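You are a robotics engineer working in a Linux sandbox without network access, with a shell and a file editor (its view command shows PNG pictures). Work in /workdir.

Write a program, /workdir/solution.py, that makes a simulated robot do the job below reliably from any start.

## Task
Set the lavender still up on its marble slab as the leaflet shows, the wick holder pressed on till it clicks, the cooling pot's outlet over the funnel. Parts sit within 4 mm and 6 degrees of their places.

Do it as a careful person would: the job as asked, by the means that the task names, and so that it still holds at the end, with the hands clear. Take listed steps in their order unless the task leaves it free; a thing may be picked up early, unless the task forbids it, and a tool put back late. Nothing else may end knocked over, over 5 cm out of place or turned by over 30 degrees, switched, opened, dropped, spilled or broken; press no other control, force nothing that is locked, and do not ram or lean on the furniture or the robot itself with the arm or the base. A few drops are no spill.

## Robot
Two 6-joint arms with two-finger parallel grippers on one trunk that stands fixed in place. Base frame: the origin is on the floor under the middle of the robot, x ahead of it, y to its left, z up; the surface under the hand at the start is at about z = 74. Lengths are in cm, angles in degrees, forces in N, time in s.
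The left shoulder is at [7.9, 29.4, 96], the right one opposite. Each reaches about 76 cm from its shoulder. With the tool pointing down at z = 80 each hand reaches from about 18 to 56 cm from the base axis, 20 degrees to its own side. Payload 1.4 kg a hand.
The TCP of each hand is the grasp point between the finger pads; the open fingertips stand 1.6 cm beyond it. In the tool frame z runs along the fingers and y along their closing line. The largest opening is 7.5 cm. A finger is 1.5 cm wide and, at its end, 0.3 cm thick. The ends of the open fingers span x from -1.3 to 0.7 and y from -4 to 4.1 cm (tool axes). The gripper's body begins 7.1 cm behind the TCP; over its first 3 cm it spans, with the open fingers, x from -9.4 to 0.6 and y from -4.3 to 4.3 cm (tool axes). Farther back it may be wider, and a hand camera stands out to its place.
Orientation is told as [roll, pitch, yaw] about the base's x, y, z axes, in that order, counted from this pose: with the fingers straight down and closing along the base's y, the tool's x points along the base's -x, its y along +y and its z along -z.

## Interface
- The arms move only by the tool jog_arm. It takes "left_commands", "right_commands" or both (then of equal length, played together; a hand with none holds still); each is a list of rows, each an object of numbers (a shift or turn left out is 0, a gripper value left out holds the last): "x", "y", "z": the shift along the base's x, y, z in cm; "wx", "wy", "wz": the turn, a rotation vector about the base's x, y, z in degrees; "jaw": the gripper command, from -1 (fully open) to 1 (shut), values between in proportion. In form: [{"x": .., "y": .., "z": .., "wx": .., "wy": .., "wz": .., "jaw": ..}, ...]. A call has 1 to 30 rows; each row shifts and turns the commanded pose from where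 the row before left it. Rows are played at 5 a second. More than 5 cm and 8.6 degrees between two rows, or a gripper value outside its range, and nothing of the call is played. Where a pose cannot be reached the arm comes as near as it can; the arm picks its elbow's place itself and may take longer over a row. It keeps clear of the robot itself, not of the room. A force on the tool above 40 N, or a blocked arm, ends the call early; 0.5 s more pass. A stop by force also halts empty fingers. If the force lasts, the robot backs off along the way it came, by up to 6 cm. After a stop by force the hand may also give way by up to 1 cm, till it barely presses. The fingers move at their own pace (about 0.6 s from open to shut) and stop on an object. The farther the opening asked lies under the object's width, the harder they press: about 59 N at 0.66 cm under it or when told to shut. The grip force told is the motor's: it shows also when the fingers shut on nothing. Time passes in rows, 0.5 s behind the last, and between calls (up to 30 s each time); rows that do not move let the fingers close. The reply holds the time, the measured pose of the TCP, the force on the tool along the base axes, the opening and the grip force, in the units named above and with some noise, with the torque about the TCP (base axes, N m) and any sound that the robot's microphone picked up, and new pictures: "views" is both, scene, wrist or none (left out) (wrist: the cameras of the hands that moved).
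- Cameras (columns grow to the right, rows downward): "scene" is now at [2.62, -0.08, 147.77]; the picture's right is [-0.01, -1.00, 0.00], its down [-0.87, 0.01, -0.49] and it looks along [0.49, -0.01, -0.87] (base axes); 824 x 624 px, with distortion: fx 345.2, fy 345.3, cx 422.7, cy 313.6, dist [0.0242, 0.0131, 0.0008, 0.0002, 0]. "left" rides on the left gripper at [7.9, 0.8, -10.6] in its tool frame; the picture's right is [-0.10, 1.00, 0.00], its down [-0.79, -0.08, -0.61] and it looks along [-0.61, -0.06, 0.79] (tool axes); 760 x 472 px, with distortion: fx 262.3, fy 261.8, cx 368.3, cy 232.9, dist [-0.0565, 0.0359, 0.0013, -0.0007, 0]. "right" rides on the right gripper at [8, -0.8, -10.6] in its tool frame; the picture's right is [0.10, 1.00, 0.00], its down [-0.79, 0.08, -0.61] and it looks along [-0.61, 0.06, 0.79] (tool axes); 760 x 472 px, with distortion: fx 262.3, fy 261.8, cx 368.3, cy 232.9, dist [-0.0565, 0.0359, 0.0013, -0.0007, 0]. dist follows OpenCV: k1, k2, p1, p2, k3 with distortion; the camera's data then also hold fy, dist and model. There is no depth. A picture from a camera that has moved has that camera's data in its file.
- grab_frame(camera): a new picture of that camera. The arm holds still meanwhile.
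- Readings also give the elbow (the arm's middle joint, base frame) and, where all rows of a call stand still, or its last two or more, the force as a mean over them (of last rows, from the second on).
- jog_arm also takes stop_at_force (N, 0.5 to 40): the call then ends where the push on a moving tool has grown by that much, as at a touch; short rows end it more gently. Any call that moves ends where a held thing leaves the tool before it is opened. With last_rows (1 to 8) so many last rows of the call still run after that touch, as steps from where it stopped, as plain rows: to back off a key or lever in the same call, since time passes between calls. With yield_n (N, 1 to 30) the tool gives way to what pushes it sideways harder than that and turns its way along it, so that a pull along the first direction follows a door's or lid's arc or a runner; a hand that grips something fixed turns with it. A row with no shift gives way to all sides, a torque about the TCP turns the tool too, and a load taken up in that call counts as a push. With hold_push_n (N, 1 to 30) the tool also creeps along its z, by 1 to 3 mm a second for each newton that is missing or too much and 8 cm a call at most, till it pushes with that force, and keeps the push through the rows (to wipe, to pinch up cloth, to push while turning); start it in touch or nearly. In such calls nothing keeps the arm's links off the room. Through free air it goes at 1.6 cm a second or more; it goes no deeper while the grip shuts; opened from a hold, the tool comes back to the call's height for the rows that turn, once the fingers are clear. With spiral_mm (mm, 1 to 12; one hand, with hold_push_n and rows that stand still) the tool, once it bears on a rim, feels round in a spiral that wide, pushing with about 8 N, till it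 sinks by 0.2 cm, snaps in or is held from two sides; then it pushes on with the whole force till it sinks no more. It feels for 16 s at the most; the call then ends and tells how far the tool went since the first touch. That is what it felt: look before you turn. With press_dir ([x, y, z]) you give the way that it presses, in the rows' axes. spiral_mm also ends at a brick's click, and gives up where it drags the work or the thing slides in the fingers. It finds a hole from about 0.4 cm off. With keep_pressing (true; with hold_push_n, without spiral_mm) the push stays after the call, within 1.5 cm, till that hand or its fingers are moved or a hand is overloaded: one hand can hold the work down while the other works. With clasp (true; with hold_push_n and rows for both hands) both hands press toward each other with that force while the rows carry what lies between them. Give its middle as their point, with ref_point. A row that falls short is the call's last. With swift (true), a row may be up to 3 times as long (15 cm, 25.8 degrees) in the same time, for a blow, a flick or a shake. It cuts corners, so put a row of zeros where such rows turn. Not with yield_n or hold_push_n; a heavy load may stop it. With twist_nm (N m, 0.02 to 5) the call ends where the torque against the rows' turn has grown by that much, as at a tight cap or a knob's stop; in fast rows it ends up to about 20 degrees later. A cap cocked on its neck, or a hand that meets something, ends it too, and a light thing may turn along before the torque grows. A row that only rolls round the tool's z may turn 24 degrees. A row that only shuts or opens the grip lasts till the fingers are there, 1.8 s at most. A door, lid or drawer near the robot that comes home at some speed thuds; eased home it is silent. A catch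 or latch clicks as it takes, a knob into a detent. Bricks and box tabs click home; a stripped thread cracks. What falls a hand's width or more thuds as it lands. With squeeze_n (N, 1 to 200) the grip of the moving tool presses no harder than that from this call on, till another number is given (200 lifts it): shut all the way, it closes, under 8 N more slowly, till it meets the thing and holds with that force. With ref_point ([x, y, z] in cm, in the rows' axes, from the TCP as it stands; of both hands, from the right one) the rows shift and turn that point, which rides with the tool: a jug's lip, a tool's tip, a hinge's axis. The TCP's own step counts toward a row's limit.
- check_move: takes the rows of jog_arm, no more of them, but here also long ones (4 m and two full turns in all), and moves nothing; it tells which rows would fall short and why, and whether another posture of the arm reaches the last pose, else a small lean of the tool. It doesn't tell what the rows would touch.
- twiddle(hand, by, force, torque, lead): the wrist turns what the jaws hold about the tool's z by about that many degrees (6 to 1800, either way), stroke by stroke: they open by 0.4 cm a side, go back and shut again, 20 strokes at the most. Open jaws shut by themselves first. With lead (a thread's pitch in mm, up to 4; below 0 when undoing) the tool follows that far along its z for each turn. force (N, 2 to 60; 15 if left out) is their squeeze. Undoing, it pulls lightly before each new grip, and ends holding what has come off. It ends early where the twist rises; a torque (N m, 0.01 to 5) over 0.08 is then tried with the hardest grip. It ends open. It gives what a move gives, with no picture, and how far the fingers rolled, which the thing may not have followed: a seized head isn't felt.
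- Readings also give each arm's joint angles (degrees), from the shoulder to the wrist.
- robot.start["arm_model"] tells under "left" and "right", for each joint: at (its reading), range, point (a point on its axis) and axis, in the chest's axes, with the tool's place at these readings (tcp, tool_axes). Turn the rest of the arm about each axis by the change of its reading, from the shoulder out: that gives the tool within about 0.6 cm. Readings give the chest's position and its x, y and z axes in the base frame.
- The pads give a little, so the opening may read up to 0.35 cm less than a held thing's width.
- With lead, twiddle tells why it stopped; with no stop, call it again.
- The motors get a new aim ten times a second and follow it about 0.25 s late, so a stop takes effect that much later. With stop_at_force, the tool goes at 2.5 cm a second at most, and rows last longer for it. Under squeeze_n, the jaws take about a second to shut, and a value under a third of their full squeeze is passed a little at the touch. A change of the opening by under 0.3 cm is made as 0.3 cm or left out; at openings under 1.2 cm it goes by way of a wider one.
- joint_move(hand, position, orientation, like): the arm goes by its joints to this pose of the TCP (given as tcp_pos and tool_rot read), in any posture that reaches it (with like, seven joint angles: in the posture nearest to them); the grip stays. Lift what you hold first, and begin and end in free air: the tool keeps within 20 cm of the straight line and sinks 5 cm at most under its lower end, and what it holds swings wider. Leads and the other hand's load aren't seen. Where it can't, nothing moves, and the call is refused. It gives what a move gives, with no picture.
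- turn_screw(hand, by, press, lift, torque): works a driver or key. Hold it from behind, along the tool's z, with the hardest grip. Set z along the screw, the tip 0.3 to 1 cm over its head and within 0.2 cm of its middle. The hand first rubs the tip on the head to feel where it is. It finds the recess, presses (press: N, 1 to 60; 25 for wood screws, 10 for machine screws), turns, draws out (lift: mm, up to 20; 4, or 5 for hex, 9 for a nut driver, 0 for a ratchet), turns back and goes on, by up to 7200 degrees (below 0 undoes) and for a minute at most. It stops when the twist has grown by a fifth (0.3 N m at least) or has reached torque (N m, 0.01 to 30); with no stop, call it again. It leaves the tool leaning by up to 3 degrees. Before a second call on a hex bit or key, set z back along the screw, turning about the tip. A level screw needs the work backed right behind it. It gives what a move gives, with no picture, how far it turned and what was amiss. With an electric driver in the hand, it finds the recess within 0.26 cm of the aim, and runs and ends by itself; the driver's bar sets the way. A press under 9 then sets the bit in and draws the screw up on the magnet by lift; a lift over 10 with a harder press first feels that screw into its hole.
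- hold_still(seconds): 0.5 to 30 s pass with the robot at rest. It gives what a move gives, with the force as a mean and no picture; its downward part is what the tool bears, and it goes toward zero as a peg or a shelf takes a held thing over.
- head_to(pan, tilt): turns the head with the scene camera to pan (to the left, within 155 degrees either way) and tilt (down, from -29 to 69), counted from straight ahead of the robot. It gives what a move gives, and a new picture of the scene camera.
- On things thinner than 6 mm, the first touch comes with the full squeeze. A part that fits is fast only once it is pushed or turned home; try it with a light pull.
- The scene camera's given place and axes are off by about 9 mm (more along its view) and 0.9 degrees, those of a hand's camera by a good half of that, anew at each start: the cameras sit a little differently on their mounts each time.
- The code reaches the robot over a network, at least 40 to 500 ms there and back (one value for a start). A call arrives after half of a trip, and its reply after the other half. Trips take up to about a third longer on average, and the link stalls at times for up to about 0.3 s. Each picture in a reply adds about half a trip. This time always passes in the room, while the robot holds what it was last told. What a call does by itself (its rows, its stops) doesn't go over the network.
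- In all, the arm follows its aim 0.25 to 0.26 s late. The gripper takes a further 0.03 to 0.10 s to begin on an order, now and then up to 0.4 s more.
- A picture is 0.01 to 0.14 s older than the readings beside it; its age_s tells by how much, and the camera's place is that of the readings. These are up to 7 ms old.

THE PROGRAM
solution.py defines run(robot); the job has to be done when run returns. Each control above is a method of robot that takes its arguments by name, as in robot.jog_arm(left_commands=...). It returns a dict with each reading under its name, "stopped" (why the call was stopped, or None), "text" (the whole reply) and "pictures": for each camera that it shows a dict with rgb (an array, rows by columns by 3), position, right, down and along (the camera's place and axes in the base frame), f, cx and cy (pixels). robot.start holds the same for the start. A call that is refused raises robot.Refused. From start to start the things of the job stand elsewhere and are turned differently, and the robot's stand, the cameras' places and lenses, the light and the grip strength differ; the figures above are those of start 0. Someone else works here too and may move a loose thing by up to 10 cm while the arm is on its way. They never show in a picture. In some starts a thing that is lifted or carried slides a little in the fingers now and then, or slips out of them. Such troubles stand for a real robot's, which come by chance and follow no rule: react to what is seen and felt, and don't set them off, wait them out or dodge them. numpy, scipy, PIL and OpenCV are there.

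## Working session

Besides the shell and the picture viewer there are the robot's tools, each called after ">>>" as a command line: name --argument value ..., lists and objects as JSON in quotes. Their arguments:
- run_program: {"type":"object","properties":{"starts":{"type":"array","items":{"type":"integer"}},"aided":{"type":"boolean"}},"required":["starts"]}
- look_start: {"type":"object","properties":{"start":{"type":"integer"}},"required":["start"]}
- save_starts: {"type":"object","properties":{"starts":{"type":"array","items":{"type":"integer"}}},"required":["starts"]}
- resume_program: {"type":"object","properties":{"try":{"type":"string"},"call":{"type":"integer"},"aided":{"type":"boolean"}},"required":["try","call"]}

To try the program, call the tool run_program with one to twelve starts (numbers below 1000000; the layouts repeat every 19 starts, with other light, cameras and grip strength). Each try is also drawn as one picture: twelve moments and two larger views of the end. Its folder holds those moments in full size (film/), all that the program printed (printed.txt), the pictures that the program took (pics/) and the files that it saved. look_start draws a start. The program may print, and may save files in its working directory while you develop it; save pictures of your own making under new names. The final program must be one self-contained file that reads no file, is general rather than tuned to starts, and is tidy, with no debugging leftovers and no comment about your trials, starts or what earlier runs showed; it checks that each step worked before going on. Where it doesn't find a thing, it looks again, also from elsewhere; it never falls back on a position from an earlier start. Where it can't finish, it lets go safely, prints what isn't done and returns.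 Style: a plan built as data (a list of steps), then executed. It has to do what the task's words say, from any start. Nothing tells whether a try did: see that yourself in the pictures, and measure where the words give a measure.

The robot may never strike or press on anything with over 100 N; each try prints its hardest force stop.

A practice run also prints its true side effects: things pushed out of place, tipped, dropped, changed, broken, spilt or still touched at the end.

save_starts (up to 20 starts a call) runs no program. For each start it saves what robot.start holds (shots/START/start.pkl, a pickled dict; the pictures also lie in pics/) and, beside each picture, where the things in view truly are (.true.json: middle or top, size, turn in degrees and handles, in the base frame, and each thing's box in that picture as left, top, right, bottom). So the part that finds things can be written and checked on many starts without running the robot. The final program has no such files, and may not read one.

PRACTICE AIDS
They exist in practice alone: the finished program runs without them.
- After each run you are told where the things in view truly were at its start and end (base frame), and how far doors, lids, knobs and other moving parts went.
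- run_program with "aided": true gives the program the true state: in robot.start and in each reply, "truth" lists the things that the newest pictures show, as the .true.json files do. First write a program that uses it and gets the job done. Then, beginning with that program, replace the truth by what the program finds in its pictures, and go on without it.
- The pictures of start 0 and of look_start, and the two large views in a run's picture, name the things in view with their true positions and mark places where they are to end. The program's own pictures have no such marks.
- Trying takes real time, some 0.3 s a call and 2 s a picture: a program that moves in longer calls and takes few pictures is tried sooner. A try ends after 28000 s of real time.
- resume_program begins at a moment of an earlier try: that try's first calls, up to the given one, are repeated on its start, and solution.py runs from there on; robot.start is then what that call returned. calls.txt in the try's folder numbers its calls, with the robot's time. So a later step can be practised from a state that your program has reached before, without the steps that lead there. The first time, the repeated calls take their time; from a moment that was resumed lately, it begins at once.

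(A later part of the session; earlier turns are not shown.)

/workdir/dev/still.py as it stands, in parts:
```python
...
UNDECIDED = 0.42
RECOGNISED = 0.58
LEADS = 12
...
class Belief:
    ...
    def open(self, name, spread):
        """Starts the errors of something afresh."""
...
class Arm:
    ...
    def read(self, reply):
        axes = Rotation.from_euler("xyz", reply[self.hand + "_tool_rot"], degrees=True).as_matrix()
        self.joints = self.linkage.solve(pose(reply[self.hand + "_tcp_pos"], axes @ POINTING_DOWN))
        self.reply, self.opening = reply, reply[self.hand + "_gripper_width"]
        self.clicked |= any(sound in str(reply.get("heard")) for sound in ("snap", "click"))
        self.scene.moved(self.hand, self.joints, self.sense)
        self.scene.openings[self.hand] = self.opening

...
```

```bash
cd /workdir/dev; export OMP_NUM_THREADS=1 OPENBLAS_NUM_THREADS=1; python lg.py 038_start5 44 148 | grep -v "catch_up" | cut -c1-175 | awk 'NR<16 || NR>50' | head -70;  python lg.py 038_start7 56 140 | grep -E "PLAN|PRINT|see.*wic" | cut -c1-175 | head -40
```

```text
44 t117 r423 attempt/pick/take_hold/glide 7r  [ 32.59 -58.43  76.89] F [-0. -1.  2.] w 5.08 
   see44 pip68 pot60 ped66 pip45 coi34 boi46 fun35 dom31 the61 | true-sla [-16.  -44.1   0.1] err [-0.24  0.05  0.08] tilt 0/0.0
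45 t119 r429 attempt/pick/take_hold/glide 4r  [ 32.72 -58.34  76.12] F [-1. -1.  2.] w 5.08 
46 t121 r435 attempt/pick/take_hold/set_opening 1r {'squeeze_n': 22} [ 32.73 -58.29  76.09] F [ 0. -2.  1.] w 2.92 
47 t123 r443 attempt/pick/glide 7r  [ 32.75 -58.32  80.61] F [-1.  0. -4.] w 2.92 
   load 0.22
   see47 sla36 pot46 ped57 coi57 boi48 fun32 fla41 dom25 the59 | true-sla [-15.9 -44.    4.5] err [-0.32  0.01  0.09] tilt 0/0.5
48 t130 r464 attempt/place/carry/go/travel 24r  [ 54.46 -49.57  93.53] F [-1. -0.  0.] w 0.03 
PRINT Trouble with the thermometer: the held thing left the tool (practice).
49 t131 r467 attempt/recover/withdraw/set_opening 1r  [ 54.48 -49.59  93.52] F [-0.  1.  0.] w 5.02 
50 t134 r473 attempt/recover/withdraw/lift/glide 11r  [ 54.58 -49.57 104.45] F [-6.  4. -4.] w 5.02 
52 t138 r482 attempt/find/search_from_head/park/go/travel 14r  [ 25.11 -48.07  99.99] F [ 4. -2.  2.] w 5.02 
53 t139 r488 attempt/find/search_from_head 0r  [ 25.09 -48.07  99.99] F [ 4. -2.  1.] w 5.02 
   see53 lea63 sla64 pip68 pip52 pot43 tri70 boi51 coi50 ped72 col44 sie56 dom55 fla50 bur44 fun56 wic67 | true-sla [ -6.8 -40.    0. ] err [-42.33  54.76 -73.41] tilt 42/145.
55 t146 r506 attempt/find/track_down/close_views/peer/go/travel 14r  [ 42.53 -54.93  81.24] F [-4.  3.  0.] w 7.5 
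91 t358 r1125 attempt/find/track_down/close_views/peer/go/travel 24r  [ 35.32 -33.19  81.08] F [ 2. -0. -2.] w 7.5 
   see91 tri50 pip63 fun60 | true-sla [ -6.8 -40.    0. ] err [-42.25  54.74 -73.5 ] tilt 42/145.5
93 t375 r1179 attempt/find/track_down/close_views/peer/go/travel 12r  [ 35.27 -26.58  81.33] F [-4. -1. -0.] w 7.5 
   see93 sla46 tri61 ped59 fun66 fla44 | true-sla [ -6.8 -40.    0. ] err [-42.24  54.74 -73.5 ] tilt 42/145.6
95 t379 r1191 attempt/find/track_down/close_views/peer/park/go/travel 10r  [ 24.96 -48.05  99.83] F [ 1.  1. -2.] w 7.5 
97 t385 r1206 attempt/find/track_down/close_views/peer/go/travel 21r  [ 35.54 -26.47  87.45] F [ 1. -1.  2.] w 7.5 
   see97 sla57 tri46 fun51 | true-sla [ -6.8 -40.    0. ] err [-42.23  54.74 -73.51] tilt 42/145.5
PLAN thermometer onto  right cost 5.1 pitch 135
99 t421 r1340 attempt/pick/take_hold/go/travel 20r  [ 35.79 -54.56  80.34] F [ 0. -0.  2.] w 4.41 
   see99 sla44 pip83 pot48 ped67 fun49 the23 | true-sla [ -6.8 -40.    0. ] err [-1.71  0.15  0.19] tilt 42/114.7
PRINT Trouble with the thermometer: the thermometer stands elsewhere than it seemed.
100 t422 r1345 attempt/recover/withdraw/set_opening 1r  [ 35.78 -54.56  80.32] F [ 1. -1.  2.] w 4.41 
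101 t425 r1351 attempt/recover/withdraw/lift/glide 11r  [ 35.86 -54.47  91.34] F [ 0.  1. -3.] w 4.41 
103 t445 r1430 attempt/pick/take_hold/go/travel 12r  [ 38.94 -47.45  85.68] F [ 4. -3.  0.] w 2.41 
   see103 pip68 pip43 ped63 coi29 the9 pot52 | true-sla [ -6.8 -40.    0. ] err [-1.71  0.15  0.19] tilt 42/114.7
104 t448 r1442 attempt/pick/take_hold/glide 7r  [ 38.92 -47.55  81.67] F [-0. -1.  2.] w 2.41 
   see104 pip62 pip45 ped61 the12 pot55 | true-sla [ -6.8 -40.    0. ] err [-1.71  0.15  0.19] tilt 42/114.7
105 t450 r1450 attempt/pick/take_hold/glide 4r  [ 38.9  -47.48  80.87] F [ 0. -1.  2.] w 2.41 
106 t451 r1454 attempt/pick/take_hold/set_opening 1r {'squeeze_n': 60.0} [ 38.99 -47.52  80.88] F [-1. -1.  5.] w 0.49 
107 t453 r1465 attempt/pick/glide 7r  [ 38.99 -47.48  85.33] F [ 0. -0. -5.] w 0.49 
   load 1.36
   see107 pip62 pip47 ped63 coi43 the9 pot59 | true-sla [ -6.8 -40.    0. ] err [-1.71  0.15  0.19] tilt 42/114.7
108 t461 r1504 attempt/place/carry/go/travel 30r  [39.84 -6.05 83.25] F [-0. -1. -1.] w 0.49 
   load 1.34
   see108 boi46 fla53 pot51 | true-pip [-16.4  -6.4  -4.4] err [-1.47  0.39  0.21] tilt 42/114.7
109 t464 r1519 attempt/place/lower/glide 5r  [39.71 -5.62 81.9 ] F [ 0. -0.  2.] w 0.49 
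   load 1.30
   see109 boi41 fla50 pot50 | true-pip [-16.4  -6.4  -4.4] err [-1.47  0.39  0.21] tilt 42/114.7
110 t466 r1531 attempt/place/lower/poise/trim/trim 3r  [39.89 -5.5  81.59] F [ 5.  2. -3.] w 0.49 
111 t468 r1537 attempt/place/lower/poise/trim/trim 3r  [39.96 -5.49 81.57] F [ 1.  0. -2.] w 0.49 
112 t469 r1543 attempt/place/lower/sink/glide 4r  [39.81 -5.5  81.2 ] F [-4. -4. -1.] w 0.49 
113 t470 r1548 attempt/place/lower/sink/glide 3r  [39.84 -5.52 81.1 ] F [-1. -1.  2.] w 0.49 
114 t471 r1553 attempt/place/lower/look 1r  [39.84 -5.51 81.09] F [-2. -1.  2.] w 0.49 
   see114 boi39 fla47 pot54 | true-pip [-16.4  -6.4  -4.4] err [-1.47  0.39  0.21] tilt 42/114.7
115 t474 r1568 attempt/place/release/push 4r  [39.84 -5.5  81.09] F [-1. -1.  3.] w 0.49 
116 t474 r1571 attempt/place/release/set_opening 1r  [39.84 -5.49 81.08] F [-1. -1.  2.] w 2.5 
117 t476 r1578 attempt/place/release/glide 7r  [40.   -5.5  85.62] F [ 0.  0. -3.] w 2.5 
   see117 boi44 fla54 sie31 bur56 dom51 pot51 | true-pip [-16.4  -6.4  -4.4] err [-1.47  0.39  0.21] tilt 42/114.7
119 t484 r1598 attempt/find/search_from_head/park/go/travel 24r  [ 24.9  -48.    99.99] F [ 4. -2.  2.] w 2.5 
120 t485 r1602 attempt/find/search_from_head 0r  [ 24.86 -47.97  99.99] F [ 3. -2.  2.] w 2.5 
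   see120 lea62 sla64 pip69 pip53 pot47 tri70 boi48 coi50 ped71 col45 sie56 dom55 fla49 bur48 fun53 the28 wic67 | true-sla [ -6.8 -40.    0. ] err [0.35 0.53 0.18] tilt 42/0.0
122 t491 r1620 attempt/find/track_down/close_views/peer/go/travel 11r  [ 42.87 -51.38  82.09] F [-5.  2.  1.] w 7.48 
   see122 pip84 pip49 ped59 | true-sla [ -6.8 -40.    0. ] err [0.35 0.53 0.18] tilt 42/0.0
124 t498 r1639 attempt/find/track_down/close_views/peer/go/travel 24r  [ 42.97 -53.89  82.63] F [-6.  2. -0.] w 7.48 
   see124 pip83 ped53 | true-sla [ -6.8 -40.    0. ] err [0.35 0.53 0.18] tilt 42/0.0
PLAN thermometer onto flask right cost 1.6 pitch 35
126 t516 r1701 attempt/pick/take_hold/go/travel 7r  [ 42.4  -52.81  80.44] F [ 0. -0.  1.] w 4.48 
   see126 ped59 fun49 the38 | true-sla [ -6.8 -40.    0. ] err [-0.4   0.   -0.02] tilt 42/43.2
127 t519 r1710 attempt/pick/take_hold/glide 7r  [ 42.37 -53.53  76.88] F [0. 1. 3.] w 4.48 
   see127 ped59 the34 | true-sla [ -6.8 -40.    0. ] err [-0.38 -0.02 -0.02] tilt 42/43.4
128 t521 r1717 attempt/pick/take_hold/glide 4r  [ 42.4  -53.99  76.26] F [-4.  3.  1.] w 4.48 
129 t523 r1722 attempt/pick/take_hold/set_opening 1r {'squeeze_n': 22} [ 42.66 -54.26  76.3 ] F [-5.  3.  2.] w 2.9 
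130 t525 r1731 attempt/pick/glide 7r  [ 42.77 -54.25  80.9 ] F [ 0.  0. -3.] w 2.9 
   load 0.22
   see130 ped56 fun52 the58 | true-sla [ -6.4 -40.3   4.4] err [-0.45 -0.01  0.25] tilt 42/43.4
   see61 col49 sie44 wic80 boi50 | true-sla [ 5.  31.2 -0.1] err [0.07 0.1  0.06] tilt 140/140.4
   see67 col51 wic2 boi53 | true-sla [ 4.4 31.1 -0.1] err [0.67 0.2  0.06] tilt 140/140.4
   see68 sla51 pip51 pot41 bur49 wic40 fun45 boi50 | true-bur [ 8.2 22.6 -2.1] err [0.54 0.22 0.09] tilt 140/140.1
   see69 sla47 pip70 pot54 wic50 boi53 | true-bur [ 8.2 22.6 -2.1] err [0.51 0.24 0.1 ] tilt 140/140.2
   see73 sla48 pip54 pot39 wic42 boi53 | true-bur [ 8.2 22.6 -2.1] err [0.5  0.24 0.13] tilt 140/139.9
   see76 sla54 sie34 pip70 col42 pot43 bur68 coi42 wic21 fun43 boi54 | true-bur [ 8.2 22.6 -2.1] err [0.51 0.24 0.13] tilt 140/139.9
PLAN wick holder onto  left cost 4.9 pitch 105
   see78 boi64 tri57 sie57 dom51 wic33 | true-sla [ 4.4 31.1 -0.1] err [-0.13  0.02  0.13] tilt 140/140.0
PRINT Trouble with the wick holder: the wick holder stands elsewhere than it seemed.
PLAN wick holder onto  left cost 5.7 pitch 105
   see82 tri51 boi57 dom46 sie46 wic21 | true-sla [ 4.4 31.1 -0.1] err [-0.12  0.02  0.12] tilt 140/140.0
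   see83 tri50 boi62 dom47 sie53 wic25 | true-sla [ 4.4 31.1 -0.1] err [0.36 0.96 0.14] tilt 140/140.0
   see86 tri51 boi53 sie57 dom52 wic56 | true-sla [ 5.  31.1  4.4] err [ 0.2   0.64 -0.29] tilt 142/140.5
   see87 col56 sie46 wic47 | true-bur [14.8 10.4  1.1] err [ 0.17 -0.06 -0.51] tilt 92/90.6
   see88 col60 sie50 wic42 | true-bur [14.4 10.2 -0.6] err [ 0.14 -0.12 -0.57] tilt 91/90.0
   see94 col58 sie46 wic52 | true-bur [14.2 10.1 -1.4] err [ 0.26 -0.1  -0.58] tilt 91/90.2
   see96 col58 bur63 sie52 wic35 | true-bur [16.2  9.6 -2. ] err [-0.5  -0.13  0.49] tilt 89/91.4
PLAN wick holder onto burner left cost 7.4 pitch 45
   see98 col45 pip64 pip45 the69 fun36 wic40 | true-sla [12.4 18.1  0. ] err [-0.28  0.37  0.23] tilt 89/90.6
PRINT Trouble with the wick holder: the wick holder stands elsewhere than it seemed.
PLAN wick holder onto  left cost 4.7 pitch 90
   see103 col69 tri47 bur61 wic27 | true-sla [12.4 18.1  0. ] err [ 0.36 -0.21  0.17] tilt 89/90.9
PRINT Trouble with the wick holder: the wick holder stands elsewhere than it seemed.
PLAN wick holder onto  left cost 4.2 pitch 75
   see107 col50 bur70 the55 wic40 | true-sla [12.4 18.1  0. ] err [-0.03 -0.    0.15] tilt 89/90.2
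   see108 col52 the19 wic61 | true-sla [12.4 18.1  0. ] err [ 0.03 -0.01  0.12] tilt 89/89.7
   see111 sla48 col58 sie57 bur62 wic53 | true-sla [12.1 18.1  4.2] err [0.04 0.04 0.09] tilt 88/88.9
   see112 sla52 the56 wic59 | true-bur [14.9 -8.3  0.2] err [-0.09 -0.05  0.01] tilt 90/90.0
   see113 sla50 the58 wic50 | true-bur [14.9 -8.3 -0.9] err [-0.13 -0.02 -0.05] tilt 90/90.0
   see117 sla49 the57 wic53 | true-bur [15.  -7.9 -1.9] err [-0.15 -0.07 -0.04] tilt 90/89.8
   see119 sla54 the62 fun34 wic60 | true-bur [15.  -7.9 -2. ] err [-0.03 -0.09  0.04] tilt 89/90.1
PLAN wick holder onto burner left cost 4.8 pitch 45
   see121 sla46 col46 pip72 pot56 ped47 coi59 the62 fun37 fla54 wic45 | true-sla [11.2  0.6  0. ] err [ 0.   -0.    0.05] tilt 89/89.6
   see122 sla45 pip65 pot54 ped56 fla71 wic54 | true-sla [11.2  0.6  0. ] err [ 0.1  -0.15 -0.03] tilt 89/89.6
   see125 sla45 pip65 pip43 pot41 ped51 coi46 the46 fun46 fla43 wic65 | true-sla [11.3  0.5  4.1] err [0.05 0.04 0.04] tilt 88/88.9
   see126 sla51 tri54 the29 wic76 | true-bur [ 0.  -0.3  4.8] err [-0.01 -0.07  0.16] tilt 1/0.6
   see127 sla47 tri53 bur41 the35 wic76 | true-bur [-0.1 -0.2  3.1] err [-0.03 -0.05  0.18] tilt 1/0.7
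   see132 sla48 tri53 bur39 the38 wic75 | true-bur [0.  0.  2.4] err [ 0.03 -0.07  0.17] tilt 1/0.9
   see137 sla51 tri52 bur48 the36 wic65 | true-bur [0.  0.  1.8] err [ 0.06  0.03 -0.04] tilt 0/0.1
```

```bash
cd /workdir/dev; export OMP_NUM_THREADS=1 OPENBLAS_NUM_THREADS=1; sed -i 's/^RECOGNISED = 0.58/RECOGNISED = 0.62/' src/47_fallen.py; cat build.sh; cat src/10_geometry.py; ./build.sh; awk 'length>120' still.py | wc -l; awk 'length>130 {print NR": "length}' still.py; python - <<'EOF'
import ast,re,collections
s=open('still.py').read(); t=ast.parse(s); words=collections.Counter(re.findall(r'\w+',s))
names=[]
for n in ast.walk(t):
    if isinstance(n,(ast.FunctionDef,ast.ClassDef)): names.append(n.name)
    if isinstance(n,(ast.Import,ast.ImportFrom)): names+=[(a.asname or a.name) for a in n.names]
    if isinstance(n,ast.Name) and isinstance(n.ctx,ast.Store): names.append(n.id)
    if isinstance(n,ast.Attribute) and isinstance(n.ctx,ast.Store): names.append(n.attr)
    if isinstance(n,ast.arg): names.append(n.arg)
print([n for n in set(names) if words[n]<2])
EOF
```

```text
#!/bin/bash
cd /workdir/dev; cat src/*.py > still.py
"""Sets the lavender still up on its marble slab, step by step as the leaflet shows.

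The head camera finds the parts by colour and outline. The hand cameras then fit the edges of
the parts' shapes; a Kalman filter turns these fits into the poses of the parts and into the
errors of the arms and cameras. Every part is gripped, carried along a checked route, lined up
with its seat by sight, set down and looked at again before the next one is begun.

Lengths are in cm. Poses are 4 x 4 matrices, joint angles are in degrees.
"""
from collections import Counter
from contextlib import suppress
from copy import deepcopy
from dataclasses import dataclass, replace
from functools import cache, cached_property
from itertools import chain, islice, product

import cv2
import numpy as np
from numpy.lib.stride_tricks import sliding_window_view
from scipy.linalg import block_diag
from scipy.ndimage import gaussian_filter1d, map_coordinates
from scipy.optimize import linear_sum_assignment
from scipy.sparse.csgraph import dijkstra
from scipy.spatial.transform import Rotation

TABLE = 74.0
UP = np.array([0.0, 0.0, 1.0])
LEVEL = np.array([1.0, 1.0, 0.0])


class Trouble(Exception):
    """An action did not work; the step may be tried again."""


# ------------------------------------------------------------------------------ rigid motions

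def norm(v):
    return np.sqrt(np.sum(np.square(v), axis=-1))


def unit(v):
    return v / (norm(v)[..., None] + 1e-12)


def skew(v):
    return np.array([[0, -v[2], v[1]], [v[2], 0, -v[0]], [-v[1], v[0], 0]], float)


def rotation(vector):
    return cv2.Rodrigues(np.asarray(vector, float))[0]


def rotation_vector(matrix):
    return Rotation.from_matrix(matrix).as_rotvec()


def pose(at=(0, 0, 0), axes=np.eye(3)):
    at = np.asarray(at, float)
    result = np.zeros(np.broadcast_shapes(at.shape[:-1], axes.shape[:-2]) + (4, 4))
    result[..., :3, :3], result[..., :3, 3], result[..., 3, 3] = axes, at, 1
    return result


def about(axis, degrees):
    """Rotation matrices about one axis, for one angle or many."""
    angle, k = np.radians(degrees)[..., None, None], skew(axis)
    return np.eye(3) + np.sin(angle) * k + (1 - np.cos(angle)) * (k @ k)


def standing(at, yaw=0.0):
    return pose(at, about(UP, yaw))


def raised(frames, height):
    result = frames + np.zeros(np.shape(height) + (4, 4))
    result[..., 2, 3] += height
    return result


def apply(frame, points):
    return points @ np.swapaxes(frame[..., :3, :3], -1, -2) + frame[..., None, :3, 3]


def local(frame, points):
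    return (points - frame[:3, 3]) @ frame[:3, :3]


def nudged(frame, motion):
    """The frame shifted by motion[:3] and turned by motion[3:] about its own origin."""
    return pose(frame[:3, 3] + motion[:3], rotation(motion[3:]) @ frame[:3, :3])


def motion_between(start, end):
    return np.r_[end[:3, 3] - start[:3, 3], rotation_vector(end[:3, :3] @ start[:3, :3].T)]


def carried(lever):
    """Maps the small motion of a point of a rigid body to that of a point a lever further."""
    result = np.eye(6)
    result[:3, 3:] = -skew(lever)
    return result


def spreads(shift, turn):
    """A covariance from deviations in cm and degrees, each given for all three axes or for each."""
    return np.diag(np.r_[np.broadcast_to(shift, 3), np.radians(np.broadcast_to(turn, 3))] ** 2)


def heading(vector):
    return np.degrees(np.arctan2(vector[..., 1], vector[..., 0]))


def lean(frame):
    return np.degrees(np.arccos(np.clip(frame[..., 2, 2], -1, 1)))


def is_fallen(frame):
    return lean(frame) > 10


def wrapped(angle, period=360.0):
    return (angle + period / 2) % period - period / 2


# ------------------------------------------------------------------------------------- shapes

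AT_FOOT = 0.3
GRAZING = 0.7


class Lathe:
    """A body of revolution. Its profile runs anticlockwise through (r, z) or (r, z, weight).

    The weight tells how well the crease at that corner shows in pictures; unless it is given,
    only sharp corners show. Outlines always show, but shadows blur them at the foot.
    """
    CELL, BORDER = 0.1, 11.0

    def __init__(self, paint, profile, frame=np.eye(4), clarity=1.0):
        self.paint, self.frame, self.clarity = paint, frame, clarity
        self.rz = np.array([corner[:2] for corner in profile], float)
        self.run = np.diff(self.rz, axis=0)
        self.normal = unit(self.run[:, ::-1] * [1, -1])
        around = np.vstack([self.normal[-1], self.normal, self.normal[0]])
        sharp = np.sum(around[:-1] * around[1:], axis=1) < 0.5
        self.crease = np.array([c[2] if len(c) > 2 else s for c, s in zip(profile, sharp)], float)
        self.floor = self.rz[:, 1].min() - self.BORDER
        self.field = None

    def edges(self, eye, gap):
        """Points, directions and weights of the creases and outlines that face the eye."""
        reach, azimuth = np.hypot(eye[0], eye[1]), np.arctan2(eye[1], eye[0])
        level = np.sum(self.normal * (self.rz[:-1] - [0, eye[2]]), axis=1)
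        rows = [np.zeros((0, 7))]
        for i, (r, z) in enumerate(self.rz[:-1]):
            if r > 0 and self.crease[i] >= 0:
                count = max(12, int(2 * np.pi * r / gap))
                a = (np.arange(count) + 0.5) * 2 * np.pi / count
                before, after = (self.normal[j, 0] * reach * np.cos(a) > level[j] for j in (i - 1, i))
                weight = ((before ^ after) + (before & after) * self.crease[i]) * (1 if z else AT_FOOT)
                cos, sin = np.cos(a + azimuth), np.sin(a + azimuth)
                rows.append(np.c_[r * cos, r * sin, z + 0 * a, -sin, cos, 0 * a, weight])
            if abs(level[i]) < self.normal[i, 0] * reach:
                count = max(1, round(norm(self.run[i]) / gap))
                rs, zs = (self.rz[i] + (np.arange(count)[:, None] + 0.5) / count * self.run[i]).T
                dr, dz = unit(self.run[i])
                for a in azimuth + np.array([1, -1]) * np.arccos(level[i] / (self.normal[i, 0] * reach)):
                    tail = np.tile([dr * np.cos(a), dr * np.sin(a), dz, GRAZING], (count, 1))
                    rows.append(np.c_[rs * np.cos(a), rs * np.sin(a), zs, tail])
        return np.vstack(rows)

    def hides(self, points, eye):
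        ray, length = unit(eye - points), norm(eye - points)[:, None]
        rise = np.where(abs(self.run[:, 1]) < 1e-4, 1e-4, self.run[:, 1])
        slope = self.run[:, 0] / rise
        r0, r1 = self.rz[:-1, 0] + slope * (points[:, 2:] - self.rz[:-1, 1]), slope * ray[:, 2:]
        a = np.sum(ray[:, :2] ** 2, axis=1)[:, None] - r1 * r1 + 1e-12
        b = np.sum(points[:, :2] * ray[:, :2], axis=1)[:, None] - r0 * r1
        square = b * b - a * (np.sum(points[:, :2] ** 2, axis=1)[:, None] - r0 * r0)
        hit = np.zeros(len(points), bool)
        for sign in (1, -1):
            t = (sign * np.sqrt(np.maximum(square, 0)) - b) / a
            share = (points[:, 2:] + t * ray[:, 2:] - self.rz[:-1, 1]) / rise
            hit |= ((square > 1e-7) & (t > 0.06) & (t < length) & (share >= 0) & (share <= 1)).any(1)
        return hit

    def distance(self, points):
        if self.field is None:
            corners = (self.rz - [0, self.floor]) / self.CELL
            inside = np.zeros(np.ceil(corners.max(0) + self.BORDER / self.CELL).astype(int)[::-1], np.uint8)
            cv2.fillPoly(inside, [np.round(corners * 16).astype(np.int32)], 1, shift=4)
            self.field = self.CELL * (cv2.distanceTransform(1 - inside, cv2.DIST_L2, 0)
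                                      - cv2.distanceTransform(inside, cv2.DIST_L2, 0))
        cells = np.array([points[:, 2] - self.floor, norm(points[:, :2])]) / self.CELL
        return map_coordinates(self.field, cells, order=1, mode="nearest")

    def skin(self, gap):
        """Points spread over the surface."""
        rows = []
        for corner, run in zip(self.rz, self.run):
            count = int(norm(run) / gap) + 1
            for r, z in corner + (np.arange(count)[:, None] + 0.5) / count * run:
                a = np.linspace(0, 2 * np.pi, int(2 * np.pi * r / gap) + 3, endpoint=False) + 7 * z
                rows.append(np.c_[r * np.cos(a), r * np.sin(a), z + 0 * a])
        return np.vstack(rows)


def rod(paint, start, end, radius, clarity=1.0):
    run = np.subtract(end, start, dtype=float)
    axis = np.cross(UP, run)
    frame = pose(start, rotation(unit(axis + [1e-9, 0, 0]) * np.arctan2(norm(axis), run[2])))
    return Lathe(paint, [(0, 0), (radius, 0, -1), (radius, norm(run), -1), (0, norm(run))], frame, clarity)


def tube(paint, bends, radius, clarity=1.0):
    return [rod(paint, (a[0], 0, a[1]), (b[0], 0, b[1]), radius, clarity) for a, b in zip(bends, bends[1:])]


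def ring(paint, inner, outer, low, high, x=0.0, crease=1.0, clarity=1.0):
    corners = [(inner, low), (outer, low), (outer, high), (inner, high), (inner, low)]
    return Lathe(paint, [(r, z, crease) for r, z in corners], pose((x, 0, 0)), clarity)


class Block:
    """A box between two corners."""

    def __init__(self, paint, low, high, frame=np.eye(4), crease=1.0, clarity=1.0):
        self.paint, self.frame, self.crease, self.clarity = paint, frame, crease, clarity
        self.low, self.high = np.array(low, float), np.array(high, float)

    def edges(self, eye, gap):
        rows = []
        faces = ((self.low, eye < self.low), (self.high, eye > self.high))
        for axis, (first, first_shows), (second, second_shows) in product(range(3), faces, faces):
            start, direction = self.low.copy(), np.eye(3)[axis]
            start[axis - 1], start[axis - 2] = first[axis - 1], second[axis - 2]
            length = (self.high - self.low)[axis]
            count = int(length / gap) + 1
            points = start + (np.arange(count)[:, None] + 0.5) / count * length * direction
            weight = (0, 1, self.crease)[int(first_shows[axis - 1]) + int(second_shows[axis - 2])]
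            rows.append(np.c_[points, np.tile(np.r_[direction, weight * (1 if start[2] else AT_FOOT)], (count, 1))])
        return np.vstack(rows)

    def hides(self, points, eye):
        ray = eye - points + 1e-9
        a, b = (self.low + 0.02 - points) / ray, (self.high - 0.02 - points) / ray
        enter, leave = np.minimum(a, b).max(1), np.maximum(a, b).min(1)
        return (enter < leave) & (leave > 0) & (enter < 1)

    def distance(self, points):
        beyond = np.maximum(self.low - points, points - self.high)
        return norm(np.maximum(beyond, 0)) + np.minimum(beyond.max(1), 0)

    def skin(self, gap):
        ticks = [np.linspace(a, b, int((b - a) / gap) + 2) for a, b in zip(self.low, self.high)]
        points = np.array(list(product(*ticks)))
        return points[self.distance(points) > -1e-6]


class Part:
    """A rigid thing made of shapes, with the ways in which it may be gripped.

    Its origin lies under its upright axis. Turning it about that axis by `period` degrees
    changes nothing; 0 stands for a round part. It is found by its `paint` around the point
    `mark`, and it goes into its seat by its `feet`. Its `tip` is the point that shows its yaw.
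    Its `weight` is in N. On its side it `lies` at some tilts, with a `spin` either way about its
    own axis; then its `spare_grips` serve too. The more `gloss` it has, the less its size in a
    picture tells about its distance.
    """

    def __init__(self, paint, shapes, grips=(), weight=0.0, period=0, feet=((0, 0, 0),), mark=None, tip=None,
                 lies=(90,), spin=0, gloss=1.0, spare_grips=()):
        self.paint, self.shapes, self.grips, self.weight, self.period = paint, shapes, grips, weight, period
        self.feet, self.tip, self.gloss = np.array(feet, float), tip, gloss
        self.fallen_grips = [form for grip in (*grips, *spare_grips) for form in grip.anyhow()]
        self.lying = sorted(set(product(lies, (spin, -spin))))
        self.skin = np.vstack([apply(shape.frame, shape.skin(1.5)) for shape in shapes])
        self.height = self.skin[:, 2].max()
        self.middle = (self.skin.min(0) + self.skin.max(0)) / 2
        self.radius = norm(self.skin - self.middle).max()
        self.mark = self.middle if mark is None else np.array(mark, float)

    @cache
    def resting(self, tilt=0, spin=0):
        """Its pose on a level top at the origin, with its mark right above that."""
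        axes = about((0, 1, 0), tilt) @ about(UP, spin)
        lowest = min(apply(pose(axes=axes) @ shape.frame, shape.skin(0.15))[:, 2].min() for shape in self.shapes) if tilt else 0
        return pose(np.r_[-(axes @ self.mark)[:2], -lowest], axes)

    def edges(self, eye, gap):
        rows = []
        for shape in self.shapes:
            found = shape.edges(local(shape.frame, eye), gap)
            rows.append(np.c_[apply(shape.frame, found[:, :3]), found[:, 3:6] @ shape.frame[:3, :3].T,
                              found[:, 6] * shape.clarity])
        rows = np.vstack(rows)
        rows = rows[rows[:, 6] > 0.01]
        return rows[~self.hides(rows[:, :3], eye)]

    def hides(self, points, eye):
        return np.any([s.hides(local(s.frame, points), local(s.frame, eye)) for s in self.shapes], axis=0)

    def distance(self, points):
        return np.min([s.distance(local(s.frame, points)) for s in self.shapes], axis=0)


19
539: 147
553: 174
1088: 131
1430: 133
2369: 131
[]
```

```bash
cd /workdir/dev; grep -n '.\{121,\}' src/*.py; grep -n -B4 '^# ---' still.py | grep -c '^[0-9]*-$'; grep -n -B3 -A2 '^EASY\|^class Scene\|^class Fit\|^AZIMUTHS' still.py
```

```text
src/10_geometry.py:287:        lowest = min(apply(pose(axes=axes) @ shape.frame, shape.skin(0.15))[:, 2].min() for shape in self.shapes) if tilt else 0
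src/20_arm.py:44:        self.pivots = self.base + [(0, 0, 0), (2, 0, 0), (2, 0, 26.4), (26.5, 0, 32.4), (33.9, 0, 32.4), (33.9, 0, 32.4)]
src/20_arm.py:81:        links = ((1, (2, 0, 13), 14), (2, (14, 0, 30), 10), (3, (32, 0, 35), 4.5), (4, (34, 0, 32), 4), (5, (42, 0, 31.5), 7))
src/30_kit.py:111:    ], wall_grips(0.45, 5.4, 3.27), spare_grips=[Grip(6.84, 4.2)], weight=1.3, period=360, mark=(0, 0, 3.8), tip=(6, 0, 2.2), lies=(89,), spin=64),
src/30_kit.py:125:    ], [Grip(1.6, 6.7), Grip(1.6, 7.95)], spare_grips=[Grip(1.1, -0.9, origin=(7.4, 7.04, 106))], weight=1.0, period=360, feet=[(0, 0, 4.7), (13.52, 0, 0)], tip=(14.2, 0, 3),
src/42_fit.py:41:    shifting = (view.pixels(middle + 1e-3 * np.eye(3)) - view.pixels(middle)).T * 1e3 @ carried(middle - expected[:3, 3])[:3]
src/45_find.py:81:    """How plainly a part's spout or posts show if it is turned by 0, 2, 4 ... degrees; below 0 where they are missed."""
src/45_find.py:120:                if score > max(LIKELY * (0.6 if name == "leaflet" else 1), scores[row, column]) and open_spots(view, spot, things):
src/47_fallen.py:106:                frame, spread = found.frame, np.linalg.inv(np.linalg.inv(spread) + found.evidence(frame)[0]) + BETWEEN_VIEWS
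src/55_scene.py:67:        """The spread of a held part that may sink, shift, swing about the closing line, tilt, and twist about the upright."""
src/55_scene.py:88:        self.tie(step.part, step.onto, standing(goal[:3, 3], yaw), spreads((play, play, 0.05), (0.5, 0.5, 0.7 if step.also else 10)))
src/60_control.py:165:            risk = norm(error - np.einsum("nab,nb->na", slopes, steps)) ** 2 + np.einsum("nab,bc,nac->n", slopes, noise, slopes)
src/70_plan.py:62:            cramped = 0.1 * np.exp(-abs(fingers) / 0.4).sum(1) + 5 * np.exp(-abs(rest) / 1.1) + 5 * np.exp(-abs(rest) / 0.3)
src/72_grips.py:157:        return Choice(scene, name, scene.placed(name, *gone) + [(KIT[stop.part], seat(scene, stop)) for stop in moved]).effort
src/72_grips.py:180:                hidden = any(part.hides(local(frame, spot[None]), local(frame, eye))[0] for part, frame in scene.placed())
src/72_grips.py:219:        weights = np.r_[1, 1, upright, np.array([3, 3, 3 if self.part.period else 0.5]) + np.ptp(self.part.feet[:, 0]) / 3]
src/80_job.py:65:            if each == name or not (self.scene.carriers[each] or each in self.built or is_fallen(self.scene.frame(each))):
src/80_job.py:360:        stops = [stop for lying in (False, True) for stop in islice(stopovers(self.scene, self.held(arm), self.random, lying), 30)]
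src/80_job.py:414:        if {step.part, step.onto} - {"", *self.scene.things} or self.scene.carriers[step.part] or step.part in self.doubtful:
23
430-
431-# ------------------------------------------------------------------------------------ the kit
432-
433:AZIMUTHS = np.arange(0, 360, 5.0)
434-PITCHES = np.r_[-180:16:15, 25, 35, 42, 47, 50, 52, 54, 55, 56, 58, 59.5, 61, 65, 70, 75:180:15]
435-
--
869-
870-
871-@dataclass
872:class Fit:
873-    """A pose that suits a picture, with what the picture alone says about it."""
874-    frame: np.ndarray
--
1342-        self.learn(slopes, information, information @ motion_between(now, frame))
1343-
1344-
1345:class Scene(Belief):
1346-    """The belief, fed with pictures.
1347-
--
1763-        raise Trouble("no free way for the arm")
1764-
1765-
1766:EASY, BEARABLE, WORTH_CLEARING = 3.2, 8.0, 2.5
1767-# The corners of the middle of the table, where parts may be put down, and how far the pipe rest is slid out of the way.
1768-MIDDLE = np.array([(33, -35), (58, 35)])
```

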